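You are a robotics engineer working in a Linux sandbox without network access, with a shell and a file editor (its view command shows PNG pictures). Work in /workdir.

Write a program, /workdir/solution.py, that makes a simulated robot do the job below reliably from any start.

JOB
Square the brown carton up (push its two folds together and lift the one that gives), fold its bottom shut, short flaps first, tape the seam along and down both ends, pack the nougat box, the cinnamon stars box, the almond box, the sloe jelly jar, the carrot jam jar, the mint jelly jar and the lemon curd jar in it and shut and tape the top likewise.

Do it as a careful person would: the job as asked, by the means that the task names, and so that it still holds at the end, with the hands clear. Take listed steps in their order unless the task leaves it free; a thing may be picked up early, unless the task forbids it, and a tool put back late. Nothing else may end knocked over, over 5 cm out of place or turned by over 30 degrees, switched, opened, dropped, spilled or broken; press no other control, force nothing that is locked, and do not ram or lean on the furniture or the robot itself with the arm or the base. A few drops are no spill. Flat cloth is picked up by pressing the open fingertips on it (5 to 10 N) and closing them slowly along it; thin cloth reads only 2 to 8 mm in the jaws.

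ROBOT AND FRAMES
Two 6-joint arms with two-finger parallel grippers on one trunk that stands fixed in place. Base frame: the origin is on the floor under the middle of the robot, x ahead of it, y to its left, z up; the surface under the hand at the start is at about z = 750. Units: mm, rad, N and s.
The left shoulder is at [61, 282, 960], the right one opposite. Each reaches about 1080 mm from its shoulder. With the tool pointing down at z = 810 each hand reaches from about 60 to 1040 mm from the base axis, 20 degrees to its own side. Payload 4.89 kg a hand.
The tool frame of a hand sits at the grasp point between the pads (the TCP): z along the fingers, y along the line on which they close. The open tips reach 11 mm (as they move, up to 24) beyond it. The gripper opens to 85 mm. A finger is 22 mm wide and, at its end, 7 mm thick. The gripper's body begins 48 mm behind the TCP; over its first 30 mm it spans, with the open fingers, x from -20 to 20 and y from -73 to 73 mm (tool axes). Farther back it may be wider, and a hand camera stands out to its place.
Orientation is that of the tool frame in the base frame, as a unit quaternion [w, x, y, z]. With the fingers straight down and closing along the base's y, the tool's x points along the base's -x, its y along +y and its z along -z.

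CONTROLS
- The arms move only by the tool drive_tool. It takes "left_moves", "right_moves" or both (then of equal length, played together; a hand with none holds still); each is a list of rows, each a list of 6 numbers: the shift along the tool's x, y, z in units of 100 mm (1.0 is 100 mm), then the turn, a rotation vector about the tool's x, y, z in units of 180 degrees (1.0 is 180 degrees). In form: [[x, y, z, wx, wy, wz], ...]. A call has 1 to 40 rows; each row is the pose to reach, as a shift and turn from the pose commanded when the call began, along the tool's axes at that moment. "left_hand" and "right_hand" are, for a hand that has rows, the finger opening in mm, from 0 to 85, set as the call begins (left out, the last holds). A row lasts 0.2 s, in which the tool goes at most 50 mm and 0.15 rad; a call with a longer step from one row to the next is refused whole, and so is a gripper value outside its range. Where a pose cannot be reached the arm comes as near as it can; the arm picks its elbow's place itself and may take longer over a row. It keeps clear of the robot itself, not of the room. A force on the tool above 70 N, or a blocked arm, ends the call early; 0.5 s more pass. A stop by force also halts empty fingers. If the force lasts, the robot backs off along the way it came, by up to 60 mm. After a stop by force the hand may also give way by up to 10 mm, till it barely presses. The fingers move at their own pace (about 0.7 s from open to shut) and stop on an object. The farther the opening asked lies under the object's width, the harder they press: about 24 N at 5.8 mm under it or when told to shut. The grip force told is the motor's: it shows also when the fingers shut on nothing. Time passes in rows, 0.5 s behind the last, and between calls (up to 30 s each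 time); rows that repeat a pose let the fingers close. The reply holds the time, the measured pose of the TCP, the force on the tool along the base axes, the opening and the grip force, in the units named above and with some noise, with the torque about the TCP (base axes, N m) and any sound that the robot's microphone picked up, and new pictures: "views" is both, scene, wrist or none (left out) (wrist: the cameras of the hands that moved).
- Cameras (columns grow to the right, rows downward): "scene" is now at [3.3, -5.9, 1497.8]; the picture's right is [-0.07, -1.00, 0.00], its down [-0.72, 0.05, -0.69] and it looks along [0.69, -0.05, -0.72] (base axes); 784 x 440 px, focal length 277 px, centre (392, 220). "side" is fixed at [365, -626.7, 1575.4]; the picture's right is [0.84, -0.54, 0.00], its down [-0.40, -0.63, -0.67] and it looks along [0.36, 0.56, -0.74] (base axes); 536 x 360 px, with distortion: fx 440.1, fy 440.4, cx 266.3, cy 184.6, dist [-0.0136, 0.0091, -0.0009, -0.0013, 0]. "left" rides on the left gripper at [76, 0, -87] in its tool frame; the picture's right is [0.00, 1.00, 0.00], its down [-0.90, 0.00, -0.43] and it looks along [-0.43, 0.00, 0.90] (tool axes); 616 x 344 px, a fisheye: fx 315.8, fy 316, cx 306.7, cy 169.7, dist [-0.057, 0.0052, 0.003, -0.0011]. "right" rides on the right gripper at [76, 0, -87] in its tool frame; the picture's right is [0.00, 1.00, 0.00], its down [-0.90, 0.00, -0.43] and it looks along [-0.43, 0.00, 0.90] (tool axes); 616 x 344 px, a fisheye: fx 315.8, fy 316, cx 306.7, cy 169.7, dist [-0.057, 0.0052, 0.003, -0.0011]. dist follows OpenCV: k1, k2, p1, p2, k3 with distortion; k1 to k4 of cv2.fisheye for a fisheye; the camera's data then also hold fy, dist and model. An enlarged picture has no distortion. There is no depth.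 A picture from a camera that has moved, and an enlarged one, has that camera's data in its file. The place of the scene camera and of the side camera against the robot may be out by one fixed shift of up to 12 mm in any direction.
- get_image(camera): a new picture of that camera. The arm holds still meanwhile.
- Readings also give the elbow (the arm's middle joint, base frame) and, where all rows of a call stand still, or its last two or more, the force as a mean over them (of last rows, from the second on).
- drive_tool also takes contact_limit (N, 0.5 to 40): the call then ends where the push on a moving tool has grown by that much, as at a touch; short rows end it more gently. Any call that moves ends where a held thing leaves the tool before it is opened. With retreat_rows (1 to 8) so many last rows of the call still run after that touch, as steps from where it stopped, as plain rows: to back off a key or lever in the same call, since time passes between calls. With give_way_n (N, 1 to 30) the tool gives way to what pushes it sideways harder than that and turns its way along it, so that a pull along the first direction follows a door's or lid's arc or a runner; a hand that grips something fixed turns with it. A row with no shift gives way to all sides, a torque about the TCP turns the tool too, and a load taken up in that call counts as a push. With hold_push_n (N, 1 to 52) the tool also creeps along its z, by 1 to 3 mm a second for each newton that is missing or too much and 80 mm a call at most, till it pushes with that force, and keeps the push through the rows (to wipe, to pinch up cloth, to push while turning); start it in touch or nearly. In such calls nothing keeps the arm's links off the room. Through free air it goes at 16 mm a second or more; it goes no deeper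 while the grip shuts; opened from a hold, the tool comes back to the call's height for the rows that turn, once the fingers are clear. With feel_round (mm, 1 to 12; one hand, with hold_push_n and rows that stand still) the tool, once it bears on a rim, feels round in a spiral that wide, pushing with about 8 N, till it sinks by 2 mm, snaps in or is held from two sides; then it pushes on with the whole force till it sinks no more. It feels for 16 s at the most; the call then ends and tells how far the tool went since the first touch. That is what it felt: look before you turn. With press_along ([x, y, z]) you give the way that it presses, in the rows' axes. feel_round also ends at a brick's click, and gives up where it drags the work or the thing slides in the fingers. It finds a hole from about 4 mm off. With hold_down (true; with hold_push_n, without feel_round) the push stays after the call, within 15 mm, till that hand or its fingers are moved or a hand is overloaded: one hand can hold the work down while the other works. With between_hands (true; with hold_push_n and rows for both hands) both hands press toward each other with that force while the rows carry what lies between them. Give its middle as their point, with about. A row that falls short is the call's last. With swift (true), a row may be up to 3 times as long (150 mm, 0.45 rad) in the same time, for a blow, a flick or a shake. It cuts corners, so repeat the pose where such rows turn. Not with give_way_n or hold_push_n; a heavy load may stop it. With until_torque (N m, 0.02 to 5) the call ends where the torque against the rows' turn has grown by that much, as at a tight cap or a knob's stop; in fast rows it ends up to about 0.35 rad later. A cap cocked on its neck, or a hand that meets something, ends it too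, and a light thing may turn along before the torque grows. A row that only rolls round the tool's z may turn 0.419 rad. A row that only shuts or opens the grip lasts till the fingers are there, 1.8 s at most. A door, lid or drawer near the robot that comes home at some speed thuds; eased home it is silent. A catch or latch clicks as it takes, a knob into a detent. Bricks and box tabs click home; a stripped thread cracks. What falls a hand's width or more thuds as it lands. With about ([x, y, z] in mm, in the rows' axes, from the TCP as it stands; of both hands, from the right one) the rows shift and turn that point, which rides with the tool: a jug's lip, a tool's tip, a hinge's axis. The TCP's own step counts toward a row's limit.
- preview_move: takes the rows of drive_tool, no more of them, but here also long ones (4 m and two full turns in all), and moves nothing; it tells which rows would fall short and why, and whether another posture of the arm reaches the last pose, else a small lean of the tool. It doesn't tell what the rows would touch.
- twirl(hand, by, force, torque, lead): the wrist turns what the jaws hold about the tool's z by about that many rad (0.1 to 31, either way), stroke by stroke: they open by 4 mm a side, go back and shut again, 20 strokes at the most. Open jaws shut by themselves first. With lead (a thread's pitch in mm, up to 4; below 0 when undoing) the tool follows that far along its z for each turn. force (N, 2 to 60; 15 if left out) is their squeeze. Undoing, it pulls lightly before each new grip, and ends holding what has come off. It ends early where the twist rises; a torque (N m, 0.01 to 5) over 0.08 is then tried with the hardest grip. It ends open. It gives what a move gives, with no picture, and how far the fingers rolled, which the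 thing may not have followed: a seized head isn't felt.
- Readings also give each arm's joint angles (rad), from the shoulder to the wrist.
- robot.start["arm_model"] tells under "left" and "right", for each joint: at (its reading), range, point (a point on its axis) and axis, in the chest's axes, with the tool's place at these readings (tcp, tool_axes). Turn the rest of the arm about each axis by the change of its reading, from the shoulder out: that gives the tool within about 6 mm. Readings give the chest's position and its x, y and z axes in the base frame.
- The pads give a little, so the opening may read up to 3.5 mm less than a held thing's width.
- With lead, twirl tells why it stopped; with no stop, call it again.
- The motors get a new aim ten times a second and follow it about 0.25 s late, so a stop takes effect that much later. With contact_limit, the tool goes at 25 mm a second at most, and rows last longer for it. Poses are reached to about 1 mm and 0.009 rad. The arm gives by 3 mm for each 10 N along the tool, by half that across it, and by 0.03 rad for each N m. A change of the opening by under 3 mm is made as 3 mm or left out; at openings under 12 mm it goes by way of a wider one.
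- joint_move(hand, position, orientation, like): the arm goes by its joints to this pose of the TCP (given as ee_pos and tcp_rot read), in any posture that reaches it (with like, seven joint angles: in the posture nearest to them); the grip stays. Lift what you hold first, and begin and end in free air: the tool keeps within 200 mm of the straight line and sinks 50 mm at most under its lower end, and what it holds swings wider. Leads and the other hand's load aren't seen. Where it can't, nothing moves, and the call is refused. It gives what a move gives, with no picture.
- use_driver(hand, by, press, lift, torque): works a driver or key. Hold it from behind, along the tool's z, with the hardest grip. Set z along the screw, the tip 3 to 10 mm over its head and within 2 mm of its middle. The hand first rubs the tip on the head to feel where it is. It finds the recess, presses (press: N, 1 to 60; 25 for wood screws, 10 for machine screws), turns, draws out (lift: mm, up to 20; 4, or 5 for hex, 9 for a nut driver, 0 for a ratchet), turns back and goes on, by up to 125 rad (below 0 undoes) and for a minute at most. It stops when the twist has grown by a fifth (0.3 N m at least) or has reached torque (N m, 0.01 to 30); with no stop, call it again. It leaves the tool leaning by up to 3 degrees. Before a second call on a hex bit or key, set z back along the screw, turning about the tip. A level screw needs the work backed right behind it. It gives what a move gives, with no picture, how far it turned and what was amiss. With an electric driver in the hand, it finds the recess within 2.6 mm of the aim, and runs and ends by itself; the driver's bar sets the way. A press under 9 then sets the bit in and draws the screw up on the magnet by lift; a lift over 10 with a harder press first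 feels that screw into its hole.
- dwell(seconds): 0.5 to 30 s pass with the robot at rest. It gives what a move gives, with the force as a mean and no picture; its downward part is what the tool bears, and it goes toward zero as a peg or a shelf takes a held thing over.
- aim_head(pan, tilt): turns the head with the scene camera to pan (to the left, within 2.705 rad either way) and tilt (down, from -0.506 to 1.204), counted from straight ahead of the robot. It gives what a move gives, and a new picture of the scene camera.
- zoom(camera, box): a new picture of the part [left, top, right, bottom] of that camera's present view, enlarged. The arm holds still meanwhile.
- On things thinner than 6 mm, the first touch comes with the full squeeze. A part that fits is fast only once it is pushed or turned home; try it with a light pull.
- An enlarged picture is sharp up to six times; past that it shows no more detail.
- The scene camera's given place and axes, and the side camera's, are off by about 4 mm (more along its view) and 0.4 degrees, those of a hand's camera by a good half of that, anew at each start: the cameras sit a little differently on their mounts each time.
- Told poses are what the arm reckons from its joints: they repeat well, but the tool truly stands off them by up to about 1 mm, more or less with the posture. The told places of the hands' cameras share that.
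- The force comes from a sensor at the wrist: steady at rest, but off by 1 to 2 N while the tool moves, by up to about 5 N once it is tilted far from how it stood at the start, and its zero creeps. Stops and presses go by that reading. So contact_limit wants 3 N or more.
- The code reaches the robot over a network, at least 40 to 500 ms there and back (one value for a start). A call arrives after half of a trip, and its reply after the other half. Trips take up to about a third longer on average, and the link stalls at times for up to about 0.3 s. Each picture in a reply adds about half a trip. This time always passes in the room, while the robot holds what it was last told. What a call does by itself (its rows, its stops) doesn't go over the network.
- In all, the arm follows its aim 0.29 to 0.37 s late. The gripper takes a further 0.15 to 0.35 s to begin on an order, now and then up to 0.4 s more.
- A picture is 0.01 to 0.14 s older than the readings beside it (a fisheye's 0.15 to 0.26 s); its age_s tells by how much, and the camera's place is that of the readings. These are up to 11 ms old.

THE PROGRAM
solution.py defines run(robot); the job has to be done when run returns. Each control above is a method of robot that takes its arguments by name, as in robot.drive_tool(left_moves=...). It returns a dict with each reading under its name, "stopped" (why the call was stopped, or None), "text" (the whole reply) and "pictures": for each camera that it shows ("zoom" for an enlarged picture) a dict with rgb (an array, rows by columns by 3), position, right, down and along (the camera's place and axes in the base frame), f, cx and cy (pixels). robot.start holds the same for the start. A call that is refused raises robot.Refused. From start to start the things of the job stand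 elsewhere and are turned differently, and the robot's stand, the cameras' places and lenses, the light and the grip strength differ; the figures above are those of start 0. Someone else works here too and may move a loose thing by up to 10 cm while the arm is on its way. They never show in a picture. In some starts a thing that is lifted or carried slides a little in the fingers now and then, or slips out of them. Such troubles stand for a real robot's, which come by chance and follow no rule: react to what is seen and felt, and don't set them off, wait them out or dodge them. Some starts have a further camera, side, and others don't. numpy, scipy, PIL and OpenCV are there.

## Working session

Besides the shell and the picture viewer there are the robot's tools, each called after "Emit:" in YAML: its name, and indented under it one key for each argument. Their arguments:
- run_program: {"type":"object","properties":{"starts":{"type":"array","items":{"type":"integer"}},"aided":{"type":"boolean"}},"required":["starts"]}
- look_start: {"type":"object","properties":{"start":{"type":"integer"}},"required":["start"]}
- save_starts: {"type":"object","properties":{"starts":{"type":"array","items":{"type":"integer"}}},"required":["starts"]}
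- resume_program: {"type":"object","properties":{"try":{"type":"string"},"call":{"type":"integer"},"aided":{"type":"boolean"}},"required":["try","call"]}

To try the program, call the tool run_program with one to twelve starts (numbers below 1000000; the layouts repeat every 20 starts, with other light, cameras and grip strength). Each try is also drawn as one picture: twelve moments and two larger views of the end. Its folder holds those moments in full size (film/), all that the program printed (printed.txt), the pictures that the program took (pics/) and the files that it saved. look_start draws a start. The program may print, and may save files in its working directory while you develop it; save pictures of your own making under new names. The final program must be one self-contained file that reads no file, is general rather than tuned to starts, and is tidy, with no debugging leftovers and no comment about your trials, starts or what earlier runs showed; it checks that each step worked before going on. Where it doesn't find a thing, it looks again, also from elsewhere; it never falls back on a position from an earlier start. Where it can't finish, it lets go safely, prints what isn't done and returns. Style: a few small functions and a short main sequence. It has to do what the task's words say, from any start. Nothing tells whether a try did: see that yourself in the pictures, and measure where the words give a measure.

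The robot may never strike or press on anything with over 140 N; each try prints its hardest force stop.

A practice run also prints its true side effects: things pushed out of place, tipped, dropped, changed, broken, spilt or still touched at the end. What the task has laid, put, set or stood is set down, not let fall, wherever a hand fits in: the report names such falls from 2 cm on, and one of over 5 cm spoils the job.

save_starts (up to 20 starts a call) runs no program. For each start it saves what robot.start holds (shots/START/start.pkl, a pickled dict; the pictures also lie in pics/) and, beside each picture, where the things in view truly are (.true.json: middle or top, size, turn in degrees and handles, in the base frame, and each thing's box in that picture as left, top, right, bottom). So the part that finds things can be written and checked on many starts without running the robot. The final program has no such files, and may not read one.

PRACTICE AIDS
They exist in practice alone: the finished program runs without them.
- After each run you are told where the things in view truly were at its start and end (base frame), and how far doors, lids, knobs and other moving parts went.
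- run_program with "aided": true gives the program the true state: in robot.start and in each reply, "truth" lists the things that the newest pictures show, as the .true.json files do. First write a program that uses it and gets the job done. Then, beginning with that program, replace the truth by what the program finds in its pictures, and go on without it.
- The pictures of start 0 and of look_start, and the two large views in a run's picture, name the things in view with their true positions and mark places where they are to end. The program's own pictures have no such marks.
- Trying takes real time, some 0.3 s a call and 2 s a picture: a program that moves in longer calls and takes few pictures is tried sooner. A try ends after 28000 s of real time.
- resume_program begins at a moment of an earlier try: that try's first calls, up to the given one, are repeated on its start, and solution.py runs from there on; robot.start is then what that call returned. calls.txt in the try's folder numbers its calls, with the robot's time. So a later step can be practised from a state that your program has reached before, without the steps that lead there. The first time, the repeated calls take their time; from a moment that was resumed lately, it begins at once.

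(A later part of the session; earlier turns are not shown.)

```bash
cd /workdir && sed -n 560,1105p solution.py
```

```text
# ---------------------------------------------------------------- squaring up

def work_spot(eyes):
    """Where the carton is to stand: where it lay, and well within the reach of both hands."""
    return shift(max(eyes.home[0, 3] - 50, 530), max(eyes.home[1, 3] - 20, 0), BOARD)


def blocks(eyes, but=None):
    """What stands in the hands' way, each as its top's middle and half its sides: loose things, and the leaflet behind."""
    return [(top, (31, 17) if name in BOXES else (25, 25) if name in JARS else (52, 52))
            for name, top in eyes.things.items() if name != but] + [(eyes.home @ shift(350, 0, 250), (100, 900))]


def room(pose, opening, others):
    """How far the hand stays from the nearest of the blocks."""
    finger = opening / 2 + 10
    corners = ((11, finger, 20), (-11, finger, 20), (14, finger + 18, -30), (-14, finger + 18, -30),
               (14, 73, -80), (-14, 73, -80), (-58, 14, -85), (-58, 14, -126), (89, 17, -81), (101, 17, -106),
               (45, 45, -200), (-45, 45, -200), (45, 45, -280), (-45, 45, -280))
    points = pose @ np.array([(x, y * side, z, 1) for x, y, z in corners for side in (1, 0, -1) if side or abs(x) > 14]).T
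    return min((np.abs(p[:2].T) - half).clip(p[2:3].T).max(axis=1).min() for top, half in others for p in [inv(top) @ points])


def square_up(arms, eyes):
    """Push the two folds together and lift the right one, till the walls have been at right angles."""
    def right_fold():
        return eyes.carton @ shift(y=-105 - 72.5 * cos(eyes.angle))

    def lifter(angle, squeeze, most=0):
        lean = np.interp(angle, [2, 25, 50, 90], [10, 18, 25, 38])
        y = 145 * cos(min(max(angle, most), 55)) - 145 * cos(angle) - 2 * sin(angle) + squeeze
        z = max(12, 4 + 145 * sin(angle)) + 2 * (angle > 60)
        return right_fold() @ shift(-20, y, z) @ turn('x', -lean) @ turn('z', 90) @ DOWN @ shift(11, 0, -14)

    def pusher(angle, squeeze, along, pitch):
        lean = np.interp(angle, [55, 90], [5, 25])
        z = 0.86 * (lean - 5) + 3.5 * abs(sin(pitch)) - 2
        y = 145 * cos(min(angle, 55)) + 210 + (4 * sin(angle) if angle < 70 else (4 - z * cos(angle)) / sin(angle))
        return (right_fold() @ shift(along, y - squeeze, 4 + z) @ turn('x', -lean) @ turn('y', pitch)
                @ turn('z', -90) @ DOWN @ shift(11, 0, -24))

    def both(angle, squeeze, up=0):
        return shift(z=up) @ pusher(angle, squeeze, *way), shift(z=up) @ lifter(angle, squeeze)

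    def ease_back(angle):
        """As the walls spring back, the tube may slide to the left, where both hands reach its flaps."""
        slide = shift(y=np.interp(angle, [50, 85], [np.clip(80 - eyes.carton[1, 3], 0, 58), 0]))
        return slide @ pusher(max(angle, 55), 0, *way), slide @ lifter(angle, (angle - 85) / 3.5, 92)

    ways = ((-20, 0), (10, 0), (-36, -20), (36, 20))      # where along the left fold to push, and with what pitch
    way = max(ways, key=lambda way: min(8, room(pusher(2, -4, *way), 0, blocks(eyes))))
    for _ in range(3):
        arms.move(*both(eyes.angle, -4, 110), grip={'left': 0, 'right': 0})
        expected = eyes.carton
        eyes.find_carton(FLAT, TUBE)
        if apart(eyes.carton, expected) < 8:
            break
    if eyes.angle > 28:
        return
    stages = [3.7, 4.3, 5, 6, 7, 8, 10, 12, 14, 17, 21, 25, 30, *np.linspace(36, 92, 11), 92]
    squeezes = np.interp(stages, [0, 6, 14, 30], [15, 11, 5, 0]) * np.interp(eyes.angle, [8, 20], [1, 0.5])
    lift = list(map(both, np.interp(stages, [2, 92], [eyes.angle, 92]), squeezes))
    try:
        arms.move(*zip(*(both(eyes.angle, -4, up) for up in (55, 25, 8, 2, 0)),
                       *(both(eyes.angle, part * squeezes[0]) for part in (0, 0.4, 0.75, 1, 1)), *lift[:14]))
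        if arms.force('left')[1] - arms.force('right')[1] > 50:
            arms.move(*zip(*lift[13::-1], both(eyes.angle, -4)))
            raise Failed('the fold did not give')
        arms.move(*zip(*lift[14:]))
        arms.move(*zip(*map(ease_back, range(85, 30, -7))))
    finally:
        arms.move([arms.moved('left', 0, 4), arms.moved('left', -20, 20, 90)],
                  [arms.moved('right', 0, -15), arms.moved('right', -20, -25, 80)])
    eyes.carton = eyes.carton @ shift(y=-20)
    eyes.find_carton(TUBE, FLAT)
    require(eyes.angle > 28, 'the carton did not open')


def stand_up(arms, eyes):
    """Take the lying tube by its short bottom flaps, crease it square and stand it bottom up."""
    def pinch(hand, frame, angle, back=0, rise=0):
        side, along = SIDE[hand], {'left': 2, 'right': -14}[hand] + rise
        return (frame @ shift(-103 - back, 105 * side) @ turn('x', 90 - angle) @ shift(0, 2 * side, along)
                @ turn('y', 0.55 * back - 45) @ DOWN)

    def both(steps):
        return [[pinch(hand, *step) for step in steps] for hand in HANDS]

    if not eyes.find_carton(TUBE, STANDING):
        return
    angle, spot = eyes.angle, work_spot(eyes)
    tube = eyes.carton @ shift(z=4 + 72.5 * sin(angle))
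    left, right = both([(tube, angle, *way) for way in ((42, 25), (40, 10), (40, 10), (26, 6), (12, 2), (0, 0))])
    arms.move([shift(left[-1][0, 3] - 60, left[-1][1, 3] + 70, 930) @ turn('z', -45) @ turn('y', -30) @ DOWN] + left[:3],
              [shift(right[-1][0, 3] - 55, right[-1][1, 3] - 50, 930) @ turn('y', -25) @ turn('z', 45) @ DOWN] + right[:3],
              grip={'left': 38, 'right': 32})
    arms.move(left[3:], right[3:], contact_limit=25)
    arms.grip(left=0, right=0)
    if apart(arms.pose('right'), right[-1]) > 10 or not all(1.5 < arms.width(hand) < 8 for hand in HANDS):
        arms.grip(left=20, right=20)
        arms.move(left[::-1], right[::-1])
        raise Failed('the fingers missed a flap')
    arms.carrying = set(HANDS)
    place = shift(-30, 0, 121) @ spot
    above = shift(z=28) @ place
    steps = [(blend(tube, above, min(1, k / 8)) @ turn('y', 7.5 * max(0, k - 2)), angle + (90 - angle) * k / 14)
             for k in range(1, 15)]
    steps += [(above @ turn('z', (90 - a) / 2) @ turn('y', 90), a) for a in [135] * 7 + [90]]
    arms.move(*both(steps + [(shift(z=z) @ place @ turn('y', 90), 90) for z in (18, 12)]))
    arms.move(*both([(shift(z=z) @ place @ turn('y', 90), 90) for z in (8, 4, 0, -3)]), contact_limit=4)
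    arms.carrying = set()
    arms.grip(right=44)
    held = inv(place) @ arms.aim['left']
    swing = [blend(place, shift(z=121) @ spot, min(1, k / 6)) @ turn('z', 90 * k / 11) @ held for k in range(12)]
    clear, wait = arms.moved('right', -20, -40, 90), spot @ shift(60, -190, 308) @ turn('x', 20) @ turn('z', 90) @ DOWN
    arms.move(swing, [blend(clear, wait, k / 11) for k in range(12)])
    arms.grip(left=50)
    arms.move([arms.moved('left', 0, 20, 60), arms.moved('left', -20, 110, 80)])
    eyes.carton = spot
    require(eyes.find_carton(STANDING, TUBE) and abs(eyes.angle - 90) < 15, 'the carton does not stand square')


# ---------------------------------------------------------------- folding and taping

def fold_short_flaps(arms, top):
    """Fold both short flaps; the open right hand ends holding the two down."""
    def on_flap(angle, radius, gap):
        return radius * sin(angle) - gap * cos(angle), radius * cos(angle) + gap * sin(angle)

    def far(angle, radius, gap=0):
        inward, up = on_flap(angle, radius, 2 + gap)
        across = np.interp(angle, [30, 70], [0, -33])
        return top @ shift(64.5 - inward, across, up - 4.5) @ turn('x', 8) @ turn('z', 90) @ DOWN @ tip(85)

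    def near(angle, radius, gap=0):
        inward, up = on_flap(angle, radius, 2 + gap + 11 * abs(cos(angle + 35)))
        return top @ shift(inward - 107, 5, up - 6) @ turn('y', -35) @ DOWN @ tip()

    angles = (0, 15, 30, 45, 58, 70, 82, 92, 99, 99)
    arms.move([near(0, 110, 20), near(0, 75, 20), near(0, 50, 20), near(0, 48, 8)]
              + [near(min(98, 1.12 * a), 48) for a in angles],
              [far(0, 110, 22), far(0, 80, 22), far(0, 58, 22), far(0, 58, 8)]
              + [far(a, np.interp(a, [45, 90], [58, 64])) for a in angles], grip={'left': 0, 'right': 85})
    arms.move([top @ shift(-95, 5, 98) @ turn('y', -35) @ DOWN @ tip(), from_side('left', top, 150, 100)])


def from_side(hand, top, out, up, lean=45):
    """A shut hand leaning in over a long side, its tips that far out from the seam and up from the top."""
    side = SIDE[hand]
    return top @ shift(0, out * side, up) @ turn('x', -lean * side) @ turn('z', -90 * side) @ DOWN @ tip()


def fold_long_flaps(arms, top):
    """Crease the long flaps one after the other; let go, they keep the short ones down."""
    arc = ((145, 95), (138, 50), (120, 48), (103, 58), (87, 67), (73, 72), (63, 70), (53, 64), (44, 56), (37, 45),
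           (32, 32), (29, 19), (28, 10), (28, 5))
    arms.move([from_side('left', top, *point) for point in (*arc, (28, 0), (28, 0))])
    arms.press_down('left', 20)
    arms.move(right=[arms.moved('right', z=50), arms.moved('right', z=105)])
    arms.move(right=[from_side('right', top, *point) for point in (*arc, (28, 5))], grip={'right': 0})
    arms.move(*([from_side(hand, top, *point) for point in ((45, 30), (70, 55), (110, 110))] for hand in HANDS))


def fold_shut(arms, eyes):
    right, _, left, _ = eyes.state[2]
    held_down, sprung_up = (right, 95, left, 95), (right, 0, left, 0)
    if not eyes.find_carton(*eyes.flaps(sprung_up, CREASED)):
        return
    fold_short_flaps(arms, eyes.top())
    require(eyes.find_carton(*eyes.flaps(held_down, sprung_up)), 'the short flaps did not fold')
    fold_long_flaps(arms, eyes.top())
    require(eyes.find_carton(*eyes.flaps(CREASED, sprung_up)), 'the long flaps did not fold')


def hold_seam(arms, top):
    """The left hand's two fingertips press both long flaps down near the robot's end."""
    arms.move([top @ shift(-60, 0, up) @ turn('y', -40) @ DOWN @ tip(56) for up in (92, 52, 39, 29, 19, 11, 5, 3, 3)],
              grip={'left': 56})
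    arms.press_down('left', 20)


def hold_behind(arms, top):
    """The left hand gets out of the gun's way and holds the carton down behind it."""
    arms.move(top @ shift(-25, 10, 35) @ inv(top) @ arms.aim['left'], grip={'left': 62})
    arms.move([top @ shift(-55, 105, 45) @ turn('z', -45) @ turn('y', -42) @ DOWN @ tip(),
               from_side('left', top @ shift(70), 71, 39)], grip={'left': 0})
    arms.move([from_side('left', top @ shift(80), 16, up) for up in (25, 17, 11, 7, 3, 2, 2)])
    arms.press_down('left', 22)


# From the middle of the tape roll's upper face to the roller, and from the roller to the hand on the handle.
ROLLER, GUN_GRASP = shift(103.6, -59.6, -24), shift(-194, 33.3, 1) @ turn('y', -45) @ DOWN


def roller_at(top, along, up, lean, aside=0):
    """The hand's pose that holds the gun over the seam with its roller there."""
    return top @ shift(along, aside, up) @ turn('y', lean) @ turn('x', 90) @ GUN_GRASP


def take_gun(arms, eyes):
    for _ in range(4):
        look = eyes.things[GUN] @ shift(-30, -10, 130) @ DOWN
        arms.move(right=[*unwound(arms.aim['right'], shift(z=70) @ look), look], grip={'right': 44})
        if eyes.confirm(GUN, 'right'):
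            break
    grasp = eyes.things[GUN] @ ROLLER @ GUN_GRASP
    arms.move(right=[shift(z=up) @ grasp for up in (75, 55)])
    arms.close_in('right', shift(z=45) @ grasp, grasp)
    arms.grip(right=0)
    require(18 < arms.width('right') < 26, 'the fingers missed the handle of the gun')
    arms.carrying = {'right'}
    eyes.borrowed.setdefault(GUN, eyes.things[GUN])
    arms.move(right=[shift(0, -40, 180) @ grasp, roller_at(eyes.top(), -30, 60, 52, -170)], step=40)


def gun_sits_straight(view):
    """The end of the handle fills the hand's picture nearly to the top, unless the gun has tipped in the fingers."""
    rays = np.array([(x, y, 30) for x in range(-3, 4) for y in (-13.5, -13, -12.5)])
    return view.coloured(view.eye + rays @ view.axes, (-15, 25, 0.2, 3)).mean() > 0.4


def put_gun_back(arms, eyes):
    grasp = eyes.borrowed[GUN] @ ROLLER @ GUN_GRASP
    arms.move(right=[roller_at(eyes.top(), -30, 60, 52, -170), shift(0, -40, 180) @ grasp]
              + [shift(z=z) @ grasp for z in (90, 60, 40, 25, 10, 3, 0)])
    arms.carrying, eyes.things[GUN] = set(), eyes.borrowed.pop(GUN)
    arms.grip(right=44)
    arms.move(right=[shift(z=up) @ grasp for up in (40, 170)])


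def bear_on(arms, pose, normal, depth, give):
    """Press the roller on a face. pose(depth) aims that far behind it; the depth that is right comes back."""
    free = arms.force('right') @ normal
    for _ in range(5):
        arms.move(right=[pose(depth)] * 2, step=8)
        missing = 6.5 - (arms.force('right') @ normal - free)
        depth += give * missing
        if abs(missing) < 2:
            return depth
    raise Failed('the roller found no hold on the carton')


def roll_tape(arms, top):
    """Roll the tape up the far wall, along the seam and down the near wall, and cut it there."""
    def roll(*points):
        arms.move(right=[roller_at(top, *point) for point in points])

    ahead, upward = top[:3, 0], top[:3, 2]
    roll((130, 60, 60, -90), (140, 10, 85), (132, -48, 96), (132, -48, 96))
    far = 121 - bear_on(arms, lambda depth: roller_at(top, 121 - depth, -48, 96), ahead, 11, 1.5)
    roll(*((far, up, 96) for up in (-37, -26, -15, -5)))
    roll((far + 3, 2, 92), (far + 8, 10, 86), (far + 5, 16, 79), (far - 3, 17, 71), *[(far - 12, 17, 62)] * 2)
    up = 12 - bear_on(arms, lambda depth: roller_at(top, far - 12, 12 - depth, 62), upward, 5, 0.8)
    roll(*((along, up, 62) for along in (88, 74, 58, 42, 28)))
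    hold_behind(arms, top)
    edge = far - 220
    corner = ((5, -3.5), (-1, -3), (-6, 1), (-12, 4), (-17, 1), (-19, -6), (-18, -14), (-18, -14))
    roll(*zip(np.linspace(16, edge + 14, 8), np.linspace(up, up - 3.5, 8), np.linspace(60, 35, 8)),
         *((edge + a, up + b, 35) for a, b in corner))
    near = edge - 12 + bear_on(arms, lambda depth: roller_at(top, edge - 12 + depth, -6, 35), -ahead, 8, 0.9)
    arms.heard = ''
    roll(*((near, -down, 35) for down in (14, 24, 34, 43, 50)), *((near + 1, -50, lean) for lean in (40, 45, 49, 52, 52)))
    if not arms.heard.endswith('snap'):      # the tape is not cut yet
        roll(*((near + 3, -50, lean) for lean in (55, 58, 58)))
    roll((near - 12, -50, 52), (near - 30, -40, 52))


def tape_colour(view, top, places):
    """How much deeper than the bare card's the colour is on both sides of the seam, at these places (along, up)."""
    points = np.array([[(x, y, z, 1) for y in (-9, 9, -50, 50)] for x, z in places]) @ top.T
    depth = abs(view.tint(points[..., :3]))
    return depth[:, :2] - depth[:, 2:].min(axis=1, keepdims=True)


def is_taped(arms, eyes):
    """Whether the tape lies all along the seam and down both ends."""
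    eyes.find_carton(*eyes.flaps(SHUT, CREASED))
    top = eyes.top()
    if tape_colour(eyes.scene(), top, [(x, 0) for x in range(-98, 99, 14)] + [(-109, -14), (-109, -32)]).min() < 0.25:
        return False
    behind = top @ shift(120, 20, 90) @ turn('z', -150) @ DOWN
    arms.move([shift(-60, 120, 40) @ behind, behind])
    view = eyes.hand('left')
    arms.park('left')
    return tape_colour(view, top, [(109, -down) for down in range(14, 39, 4)]).mean() > 0.06


def lay_tape(arms, eyes):
    take_gun(arms, eyes)
    for _ in range(2):
        if gun_sits_straight(eyes.hand('right')):
            break
        put_gun_back(arms, eyes)
        take_gun(arms, eyes)
    try:
        eyes.find_carton(*eyes.flaps(CREASED, SHUT))
        hold_seam(arms, eyes.top())
        roll_tape(arms, eyes.top())
    finally:
        if arms.carrying:
            arms.move([arms.moved('left', z=12), arms.moved('left', 0, 60, 70), arms.moved('left', -60, 190, 150)],
                      [arms.aim['right'], arms.moved('right', 10, -120, 45)])
            put_gun_back(arms, eyes)


def tape_shut(arms, eyes):
    if not is_taped(arms, eyes):
        lay_tape(arms, eyes)
        require(is_taped(arms, eyes), 'the tape does not lie along the seam and down both ends')
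    if GUN in eyes.borrowed:      # it slipped on its way back
        take_gun(arms, eyes)
        put_gun_back(arms, eyes)


# ---------------------------------------------------------------- turning over and packing

def turn_over(arms, eyes):
    """Both hands take the carton by its long walls and turn it over, a quarter at a time."""
    def hands(frame, lean, gap):
        return [frame @ turn('y', lean) @ shift(y=SIDE[hand] * (76.5 + gap)) @ turn('x', -35 * SIDE[hand])
                @ turn('z', -90 * SIDE[hand]) @ DOWN @ tip(45) @ shift(11) for hand in HANDS]

    def move(*steps, **options):
        arms.move(*zip(*(hands(*step) for step in steps)), **options)

    def squeeze(frame):
        free, gap = arms.force('left')[1] - arms.force('right')[1], -2
        for _ in range(4):
            move((frame, -60, gap), (frame, -60, gap), step=5)
            missing = 11 - (arms.force('left')[1] - arms.force('right')[1] - free) / 2
            gap -= 0.22 * missing
            if abs(missing) < 5:
                return gap
        raise Failed('the hands found no hold on the carton')

    over, spot = ('upright', 90, OPEN), work_spot(eyes)
    if not eyes.find_carton(('bottom up', 90, SHUT), over):
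        return
    move((eyes.carton @ shift(-30, 0, 260), -20, 90), (eyes.carton @ shift(z=125), -60, 40), grip={'left': 45, 'right': 45})
    for start, below, beside in ((eyes.carton, 111, 109), (spot, 109, 60)):
        at = start @ shift(z=below)
        move((at, -60, 20), (at, -60, 10), (at, -60, 10))
        gap = squeeze(at)
        move((shift(z=10) @ at, -60, gap),
             *((blend(start, spot, a / 90) @ shift(z=below * cos(a) + beside * sin(a) + 14), a - 60, gap)
               for a in np.linspace(7.5, 90, 12)), (spot @ shift(z=beside + 8), 30, gap))
        move(*((spot @ shift(z=beside + z), 30, gap) for z in (4, 1, 0, 0)))
        move((spot @ shift(z=beside), 30, 6), (spot @ shift(z=beside + 5), 30, 20))
    move((spot @ shift(z=130), 25, 35), (spot @ shift(z=230), 0, 50))
    eyes.carton = spot
    require(eyes.find_carton(over, ('bottom up', 90, SHUT)), 'the carton did not turn over')


def spread_long_flaps(arms, eyes):
    """Bend both long flaps outward, out of the hands' way."""
    if not eyes.find_carton(*eyes.flaps(OPEN, SPREAD)):
        return
    arc = [(74.5 + 52 * sin(a) - 2 * cos(a), 52 * cos(a) + 2 * sin(a) - 2) for a in (0, 15, 30, 45, 58, 70, 80, 80)]
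    path = [(100, 125), (58, 105), (56, 75), (58, 52), *arc, (112, 40), (100, 70), (110, 130)]
    arms.move(*([from_side(hand, eyes.top(), *point, 10) @ shift(-11) for point in path] for hand in HANDS),
              grip={'left': 0, 'right': 0})
    arms.park(*HANDS)
    require(eyes.find_carton(*eyes.flaps(SPREAD, OPEN)), 'the long flaps did not stay open')


# Places in the carton: x, y and the ways (yaw, tilt) in which the hand fits in there.
BOX_PLACES = ((0, 46, ((90, -12), (-90, 25))), (0, -46, ((-90, -12), (90, 25))), (0, 0, ((90, 8), (-90, 8))))
JAR_PLACES = ((65, -29, ((-36, -26),)), (65, 29, ((36, -26),)), (-65, -29, ((36, 26),)), (-65, 29, ((-36, 26),)))


def place_for(eyes, name):
    """Boxes go across the middle. Jars go in the corners, the farthest jars in the far ones."""
    if name in BOXES:
        return BOX_PLACES[BOXES.index(name)]
    left = sorted(JARS[JARS.index(name):], key=lambda jar: -eyes.things[jar][0, 3])
    packed = [eyes.things[jar] for jar in JARS[:JARS.index(name)]]
    free = [place for place in JAR_PLACES if all(apart(eyes.carton @ shift(*place[:2], 72), jar) > 28 for jar in packed)]
    require(len(free) >= len(left), f'there is no room left for the {name}')
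    return free[left.index(name)]


def ease(eyes, name, hand, grasp, width):
    """How many mm a grasp leaves to other things, to the ends of the arm's reach and to the wrist's stop."""
    wrist = (grasp @ [0, 0, -242, 1])[:3] - [61, 282 * SIDE[hand], 880]
    across = np.cross([0, 0, 1], wrist)
    offset = np.cross(grasp[:3, 2], across)
    reach = norm(wrist - 100 * offset / norm(offset))
    roll = max(abs(np.degrees(np.arctan2(*across @ grasp[:3, :2]))), abs(yaw_of(grasp @ DOWN)))
    others = blocks(eyes, name) + [(eyes.carton @ shift(z=172), (109, 120))]
    return min(20, room(grasp, width + 15, others), 795 - reach, reach - 290, 2 * (170 - roll))


def hand_for(eyes, thing):
    return 'left' if thing[1, 3] > eyes.carton[1, 3] else 'right'


def width_of(name, hold):
    return 50 if name in JARS else 34 if abs(hold[1, 1]) > 0.5 else 62


def choose_grip(eyes, name, thing):
    """The best way to pack a thing that stands there: its ease, the hand's pose on the thing, the thing's in the carton."""
    x, y, ways = place_for(eyes, name)
    grips = []
    for heading, (yaw, tilt) in product(range(0, 360, 15) if name in JARS else (90, 270), ways):
        hold = turn('z', heading) @ shift(z=2 if name in JARS else -5) @ turn('y', tilt) @ DOWN
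        spare, start = ease(eyes, name, hand_for(eyes, thing), thing @ hold, width_of(name, hold)), yaw_of(thing @ hold @ DOWN)
        place = shift(x, y, HEIGHT[name] + 8) @ turn('z', yaw - heading)
        grips.append((spare - abs(start - yaw) / 40 - abs(start) / 60, spare, hold, place))
    return max(grips, key=lambda grip: grip[0])[1:]


def lifted(eyes, grasp):
    """Above the flaps, and still within reach."""
    return shift(min(0, eyes.carton[0, 3] + 150 - grasp[0, 3]), 0, 197) @ grasp


def take(arms, eyes, name, hand, hold):
    """Grip a thing, hold being the hand's pose on it; false if the hand's camera finds it elsewhere."""
    def way_in():
        return [eyes.things[name] @ hold @ shift(z=-back) for back in (110, 55)]

    grasp, width, toppled = eyes.things[name] @ hold, width_of(name, hold), is_lying(eyes.things[name])
    above = shift(*grasp[:2, 3], 985) @ turn('z', yaw_of(grasp @ DOWN)) @ DOWN
    arms.park(*set(HANDS) - {hand})
    way = unwound(arms.aim[hand], lifted(eyes, grasp)) + ([above] if toppled else way_in())
    arms.move(**{hand: way}, grip={hand: width + 15})
    if not eyes.confirm(name, hand):
        arms.move(**{hand: [arms.moved(hand, z=max(0, 1020 - arms.aim[hand][2, 3]))]})
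        return False
    if toppled:
        arms.move(**{hand: way_in()})
    grasp = eyes.things[name] @ hold
    arms.close_in(hand, grasp @ shift(z=-42), grasp)
    arms.grip(**{hand: 0 if name in JARS else width - 4.5})
    require(arms.reply[hand + '_grasp_force'] > 0.8 and abs(arms.width(hand) - width + 2) < 5, f'the fingers missed the {name}')
    return True


def lower(arms, hand, goal):
    """Lower a thing into its place by feel. Where it catches, lift it and try a little aside."""
    for aside in ((0, 0), (0, 0), (4, 0), (-4, 0), (0, 4), (0, -4)):
        arms.move(**{hand: [shift(*aside, 76) @ goal] * 2})
        arms.move(**{hand: shift(*aside, -5) @ goal}, contact_limit=5)
        if arms.pose(hand)[2, 3] < goal[2, 3] + 20:
            return
        arms.move(**{hand: arms.moved(hand, z=15)})
    raise Failed('there is no room to set it down')


def carry(arms, eyes, name, hand, hold, place, inward=(0, 0)):
    """Take the gripped thing over the flaps to its place and let go; the hand comes down that much aside at first.
    If the thing slips out on the way, the move fails."""
    grasp, goal = arms.aim[hand], place @ hold
    high, over = lifted(eyes, grasp), shift(*inward) @ goal
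    arms.carrying = {hand}
    arms.move(**{hand: [shift(z=20) @ grasp, shift(z=80) @ grasp, high, *unwound(high, shift(z=190) @ over), shift(z=90) @ goal]})
    lower(arms, hand, goal)
    arms.carrying, eyes.things[name] = set(), place
    arms.grip(**{hand: width_of(name, hold) + 7})
    arms.move(**{hand: [arms.moved(hand, z=25), shift(z=150) @ over]})


def stand_free(arms, eyes, name):
    """Stand a thing that has toppled, or is hemmed in, on one of the spots where the loose things stood at first."""
    thing, hand = eyes.things[name], hand_for(eyes, eyes.things[name])
    ends = [shift(z=-30) @ turn('y', a) @ shift(z=30) for a in ((0, 90, 180, 270) if name in BOXES and is_lying(thing) else (0,))]
    holds = [turn('z', heading) @ shift(z=-22) @ turn('y', tilt) @ DOWN @ shift(z=-12)
             for tilt in (0, -25, 25, -45, 45, -60, 60) for heading in range(0, 360, 15 if name in JARS else 90)]
    grips = [(end, hold) for end, hold in product(ends, holds) for grasp in [thing @ end @ hold]
             if grasp[2, 2] < -0.7 and abs(grasp[2, 1]) < 0.1]
    end, hold = max(grips, key=lambda grip: ease(eyes, name, hand, thing @ grip[0] @ grip[1], width_of(name, grip[1])))
    others = [top for other, top in eyes.things.items() if other != name]
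    spots = [shift(*spot, BOARD + HEIGHT[name]) for spot in sorted(eyes.spots, key=lambda spot: norm(spot - thing[:2, 3]))]
    places = [spot @ turn('z', a) for spot in spots if all(apart(spot, top) > 62 for top in others) for a in range(0, 360, 30)]
    require(places, f'there is no free spot for the {name}')
    place = max(places, key=lambda place: min(12, ease(eyes, name, hand, place @ hold, width_of(name, hold)),
                                              choose_grip(eyes, name, place)[0]))
    if take(arms, eyes, name, hand, end @ hold):
        carry(arms, eyes, name, hand, hold, place)


def pack(arms, eyes, name):
    for _ in range(5):
        thing = eyes.things[name]
        if eyes.in_carton(thing[:3, 3]):
            return
        hand, (spare, hold, place) = hand_for(eyes, thing), choose_grip(eyes, name, thing)
        if is_lying(thing) or spare < 0:
            stand_free(arms, eyes, name)
        elif take(arms, eyes, name, hand, hold):
            eyes.find_carton(eyes.state)
            return carry(arms, eyes, name, hand, hold, eyes.carton @ place, -0.3 * place[:2, 3])
    raise Failed(f'the {name} does not stay where it was seen')


# ---------------------------------------------------------------- the job

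def let_go(arms):
    """Set down what the hands carry, open them and take them out of the way."""
    carrying, arms.carrying = arms.carrying, set()
    if carrying:
        arms.move(**{hand: arms.moved(hand, z=BOARD + 30 - arms.aim[hand][2, 3]) for hand in carrying}, contact_limit=5)
    arms.grip(**{hand: min(85, arms.width(hand) + 10) for hand in HANDS})
    for hand in HANDS:
        try:
            arms.move(**{hand: arms.aim[hand] @ shift(z=-50)})
        except Failed:
            arms.move(**{hand: arms.moved(hand, 20, 0, 30)})
    arms.park(*HANDS)


def park(arms, eyes):
    arms.park(*HANDS)


STEPS = (('set the cameras', calibrate), ('find the things', survey),
         ('square the carton up', square_up), ('stand it bottom up', stand_up),
         ('fold the bottom shut', fold_shut), ('tape the bottom', tape_shut),
         ('turn the carton over', turn_over), ('open the top', spread_long_flaps),
         *((f'pack the {name}', partial(pack, name=name)) for name in (*BOXES, *JARS)), ('clear the carton', park),
         ('fold the top shut', fold_shut), ('tape the top', tape_shut), ('take the hands away', park))


def worked(step, arms, eyes):
    """Try a step up to four times, with the hands freed after each failure."""
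    for _ in range(4):
        try:
            step(arms, eyes)
            return True
        except (Failed, arms.robot.Refused) as trouble:
            print('Trouble:', trouble)
            with suppress(Failed, arms.robot.Refused):
                let_go(arms)
    return False


def run(robot):
    arms = Arms(robot)
    eyes = Eyes(arms)
    for done, (_, step) in enumerate(STEPS):
        if not worked(step, arms, eyes):
            print('Not done:', '; '.join(task for task, _ in STEPS[done:]))
            return
    print('The carton is packed and taped.')
```

Emit:
run_program:
  starts: [400,402,403,404,406,407,409,412,414,415,416,418]

```text
start 400: the program ran to its end; ended at 496 s after 233 calls; force stops 0; side effects: none; picture: runs/050_start400/film.png
truly, at the start (base frame, mm): nougat box middle [594.0, -335.0, 792.0], turned 165.0 degrees; brown carton inside top [613.0, 137.0, 838.0], turned -90.0 degrees; cinnamon stars box middle [753.0, -330.0, 792.0], turned -90.0 degrees; almond box middle [819.0, -330.0, 792.0], turned -90.0 degrees; sloe jelly jar middle [831.0, 365.0, 794.0], turned 56.0 degrees; carrot jam jar middle [630.0, 303.0, 794.0], turned -90.0 degrees; mint jelly jar middle [750.0, 404.0, 794.0], turned 24.0 degrees; lemon curd jar middle [631.0, 372.0, 794.0], turned -166.0 degrees; brown carton left bottom flap middle [574.0, 170.0, 770.0], turned to 0.2 degrees (shut 90.0, open 0.0); brown carton front bottom flap middle [570.0, 138.0, 764.0], turned to -0.1 degrees (shut 90.0, open 0.0); red tape gun middle [659.0, -204.0, 791.0], turned 3.0 degrees; brown carton left wall middle [655.0, 170.0, 770.0], turned to 2.0 degrees (shut 90.0, open 0.0); brown carton right bottom flap middle [574.0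, -40.0, 766.0], turned to -0.2 degrees (shut 90.0, open 0.0); brown carton back bottom flap middle [570.0, -7.0, 773.0], turned to 0.2 degrees (shut 90.0, open 0.0); brown carton right wall middle [655.0, -40.0, 766.0], turned to 2.0 degrees (shut 90.0, open 0.0); brown carton back wall middle [655.0, -7.0, 773.0], turned to 178.0 degrees (shut 90.0, open 0.0)
truly, at the end (base frame, mm): brown carton middle [603.0, -30.0, 812.0], turned 178.0 degrees; nougat box middle [608.0, 90.0, 795.0], turned 177.0 degrees; brown carton inside top [606.0, 44.0, 770.0], turned 178.0 degrees; cinnamon stars box middle [604.0, 0.0, 795.0], turned 178.0 degrees; almond box middle [607.0, 43.0, 795.0], turned -3.0 degrees; sloe jelly jar middle [671.0, 13.0, 801.0], turned 48.0 degrees; carrot jam jar middle [542.0, 80.0, 801.0], turned -39.0 degrees; mint jelly jar middle [674.0, 71.0, 801.0], turned 27.0 degrees; lemon curd jar middle [540.0, 18.0, 801.0], turned -163.0 degrees; red tape gun middle [662.0, -204.0, 791.0], turned 3.0 degrees; brown carton back top flap middle [607.0, 82.0, 860.0], turned to 90.3 degrees (shut 90.0, open 0.0); brown carton back wall middle [608.0, 119.0, 812.0], turned to 90.3 degrees (shut 90.0, open 0.0); brown carton right top flap middle [536.0, 47.0, 856.0], turned to 90.0 degrees (shut 90.0, open 0.0); brown carton front top flap middle [604.0, 7.0, 860.0], turned to 90.3 degrees (shut 90.0, open 0.0); brown carton left top flap middle [676.0, 41.0, 856.0], turned to 90.0 degrees (shut 90.0, open 0.0); brown carton right wall middle [499.0, 49.0, 812.0], turned to 89.7 degrees (shut 90.0, open 0.0)
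truly, parts that move: brown carton left bottom flap turns from 90 (shut) to 0 (open) degrees: 0.2 at the start, -2.6 to 97.5 on the way, 89.7 at the end; brown carton front bottom flap turns from 90 (shut) to 0 (open) degrees: -0.1 at the start, -1.5 to 90.3 on the way, 90 at the end; brown carton left wall turns from 90 (shut) to 0 (open) degrees: 2 at the start, 2 to 95 on the way, 89.7 at the end; brown carton right bottom flap turns from 90 (shut) to 0 (open) degrees: -0.2 at the start, -0.2 to 98.4 on the way, 89.7 at the end; brown carton back bottom flap turns from 90 (shut) to 0 (open) degrees: 0.2 at the start, -0.6 to 90.5 on the way, 90 at the end; brown carton right wall turns from 90 (shut) to 0 (open) degrees: 2 at the start, 2 to 95 on the way, 89.7 at the end; brown carton back wall turns from 90 (shut) to 0 (open) degrees: 178 at the start, 85 to 178 on the way, 90.3 at the end; brown carton back top flap turns from 90 (shut) to 0 (open) degrees: 0.2 at the start, -34.6 to 90.7 on the way, 90.3 at the end
The carton is packed and taped.

start 402: the program ran to its end; ended at 514 s after 242 calls; force stops 0; side effects: none; picture: runs/050_start402/film.png
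truly, at the start (base frame, mm): brown carton middle [555.0, 187.0, 764.0], turned -90.0 degrees; nougat box middle [518.0, -278.0, 792.0], turned 93.0 degrees; brown carton inside top [513.0, 187.0, 838.0], turned -90.0 degrees; cinnamon stars box middle [722.0, -316.0, 792.0], turned 164.0 degrees; almond box middle [582.0, -311.0, 792.0], turned 52.0 degrees; sloe jelly jar middle [634.0, 432.0, 794.0], turned -26.0 degrees; carrot jam jar middle [461.0, 399.0, 794.0], turned 116.0 degrees; mint jelly jar middle [572.0, 333.0, 794.0], turned -60.0 degrees; lemon curd jar middle [726.0, 327.0, 794.0], turned 147.0 degrees; red tape gun middle [559.0, -154.0, 791.0], turned 3.0 degrees; brown carton back wall middle [555.0, 42.0, 773.0], turned to 178.0 degrees (shut 90.0, open 0.0); brown carton left wall middle [555.0, 220.0, 770.0], turned to 2.0 degrees (shut 90.0, open 0.0); brown carton left top flap middle [636.0, 220.0, 770.0], turned to 0.0 degrees (shut 90.0, open 0.0); brown carton back bottom flap middle [470.0, 43.0, 773.0], turned to 0.0 degrees (shut 90.0, open 0.0); brown carton back top flap middle [640.0, 42.0, 773.0], turned to 0.0 degrees (shut 90.0, open 0.0); brown carton left bottom flap middle [474.0, 220.0, 770.0], turned to 0.0 degrees (shut 90.0, open 0.0)
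truly, at the end (base frame, mm): brown carton middle [529.0, 16.0, 812.0], turned 177.0 degrees; nougat box middle [534.0, 137.0, 795.0], turned -3.0 degrees; brown carton inside top [533.0, 90.0, 770.0], turned 177.0 degrees; cinnamon stars box middle [529.0, 44.0, 795.0], turned -3.0 degrees; almond box middle [533.0, 92.0, 795.0], turned -3.0 degrees; sloe jelly jar middle [598.0, 118.0, 801.0], turned -23.0 degrees; carrot jam jar middle [468.0, 124.0, 801.0], turned 107.0 degrees; mint jelly jar middle [465.0, 67.0, 801.0], turned -57.0 degrees; lemon curd jar middle [595.0, 57.0, 801.0], turned 139.0 degrees; brown carton back top flap middle [534.0, 128.0, 860.0], turned to 90.3 degrees (shut 90.0, open 0.0); brown carton back wall middle [536.0, 165.0, 812.0], turned to 90.1 degrees (shut 90.0, open 0.0); red tape gun middle [562.0, -153.0, 791.0], turned 3.0 degrees; brown carton right top flap middle [463.0, 94.0, 856.0], turned to 90.0 degrees (shut 90.0, open 0.0); brown carton left top flap middle [602.0, 87.0, 856.0], turned to 90.0 degrees (shut 90.0, open 0.0); brown carton front top flap middle [531.0, 53.0, 860.0], turned to 90.3 degrees (shut 90.0, open 0.0); brown carton right wall middle [426.0, 96.0, 812.0], turned to 89.9 degrees (shut 90.0, open 0.0)
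truly, parts that move: brown carton back wall turns from 90 (shut) to 0 (open) degrees: 178 at the start, 85.3 to 178 on the way, 90.1 at the end; brown carton left wall turns from 90 (shut) to 0 (open) degrees: 2 at the start, 2 to 94.7 on the way, 89.9 at the end; brown carton left top flap turns from 90 (shut) to 0 (open) degrees: 0 at the start, 0 to 97.3 on the way, 90 at the end; brown carton back bottom flap turns from 90 (shut) to 0 (open) degrees: 0 at the start, -1.5 to 90.6 on the way, 90.1 at the end; brown carton back top flap turns from 90 (shut) to 0 (open) degrees: 0 at the start, -35.4 to 90.8 on the way, 90.3 at the end; brown carton left bottom flap turns from 90 (shut) to 0 (open) degrees: 0 at the start, -1.2 to 98.6 on the way, 89.7 at the end; brown carton front bottom flap turns from 90 (shut) to 0 (open) degrees: -0 at the start, -1.5 to 90.3 on the way, 90 at the end; brown carton front top flap turns from 90 (shut) to 0 (open) degrees: -0 at the start, -35.5 to 90.3 on the way, 90.3 at the end
The carton is packed and taped.

start 403: the program ran to its end; ended at 518 s after 253 calls; force stops 0; side effects: none; picture: runs/050_start403/film.png
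truly, at the start (base frame, mm): brown carton middle [555.0, 137.0, 764.0], turned -90.0 degrees; nougat box middle [554.0, -358.0, 792.0], turned 146.0 degrees; brown carton inside top [513.0, 137.0, 838.0], turned -90.0 degrees; cinnamon stars box middle [653.0, -330.0, 792.0], turned -90.0 degrees; almond box middle [715.0, -362.0, 792.0], turned 73.0 degrees; sloe jelly jar middle [574.0, 397.0, 794.0], turned 143.0 degrees; carrot jam jar middle [469.0, 359.0, 794.0], turned 117.0 degrees; mint jelly jar middle [706.0, 366.0, 794.0], turned 158.0 degrees; lemon curd jar middle [692.0, 292.0, 794.0], turned -84.0 degrees; red tape gun middle [558.0, -204.0, 791.0], turned 3.0 degrees; brown carton back top flap middle [640.0, -8.0, 773.0], turned to 0.0 degrees (shut 90.0, open 0.0); brown carton back wall middle [555.0, -8.0, 773.0], turned to 178.0 degrees (shut 90.0, open 0.0); parcel work board middle [565.0, 20.0, 756.0], turned -90.0 degrees; brown carton back bottom flap middle [470.0, -7.0, 773.0], turned to 0.0 degrees (shut 90.0, open 0.0); carton leaflet middle [855.0, 20.0, 883.0], turned -90.0 degrees; brown carton front top flap middle [640.0, 137.0, 764.0], turned to -0.0 degrees (shut 90.0, open 0.0)
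truly, at the end (base frame, mm): brown carton middle [530.0, -29.0, 812.0], turned 178.0 degrees; nougat box middle [534.0, 94.0, 795.0], turned 177.0 degrees; brown carton inside top [533.0, 45.0, 770.0], turned 178.0 degrees; cinnamon stars box middle [531.0, 1.0, 795.0], turned 178.0 degrees; almond box middle [533.0, 47.0, 795.0], turned -3.0 degrees; sloe jelly jar middle [463.0, 20.0, 801.0], turned 148.0 degrees; carrot jam jar middle [467.0, 80.0, 801.0], turned 109.0 degrees; mint jelly jar middle [596.0, 15.0, 801.0], turned -151.0 degrees; lemon curd jar middle [598.0, 74.0, 801.0], turned -75.0 degrees; red tape gun middle [560.0, -204.0, 791.0], turned 3.0 degrees; brown carton back top flap middle [534.0, 82.0, 860.0], turned to 90.3 degrees (shut 90.0, open 0.0); brown carton back wall middle [536.0, 119.0, 812.0], turned to 90.2 degrees (shut 90.0, open 0.0); brown carton right top flap middle [463.0, 48.0, 856.0], turned to 90.0 degrees (shut 90.0, open 0.0); brown carton left top flap middle [603.0, 42.0, 856.0], turned to 90.0 degrees (shut 90.0, open 0.0); brown carton front top flap middle [532.0, 8.0, 860.0], turned to 90.3 degrees (shut 90.0, open 0.0)
truly, parts that move: brown carton back top flap turns from 90 (shut) to 0 (open) degrees: 0 at the start, -35.6 to 90.8 on the way, 90.3 at the end; brown carton back wall turns from 90 (shut) to 0 (open) degrees: 178 at the start, 84.9 to 178 on the way, 90.2 at the end; brown carton back bottom flap turns from 90 (shut) to 0 (open) degrees: 0 at the start, -1.5 to 90.5 on the way, 90 at the end; brown carton front top flap turns from 90 (shut) to 0 (open) degrees: -0 at the start, -35.3 to 90.3 on the way, 90.3 at the end; brown carton left wall turns from 90 (shut) to 0 (open) degrees: 2 at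 the start, 2 to 95.1 on the way, 89.8 at the end; brown carton left bottom flap turns from 90 (shut) to 0 (open) degrees: 0 at the start, -1.1 to 98.1 on the way, 89.7 at the end; brown carton left top flap turns from 90 (shut) to 0 (open) degrees: 0 at the start, 0 to 96.5 on the way, 90 at the end; brown carton front bottom flap turns from 90 (shut) to 0 (open) degrees: -0 at the start, -1.5 to 90.3 on the way, 90 at the end
Trouble: stopped in row 6 (left hand): the held thing left the tool; the commanded pose is now the measured one
The carton is packed and taped.

start 404: the program ran to its end; ended at 487 s after 232 calls; force stops 0; side effects: none; picture: runs/050_start404/film.png
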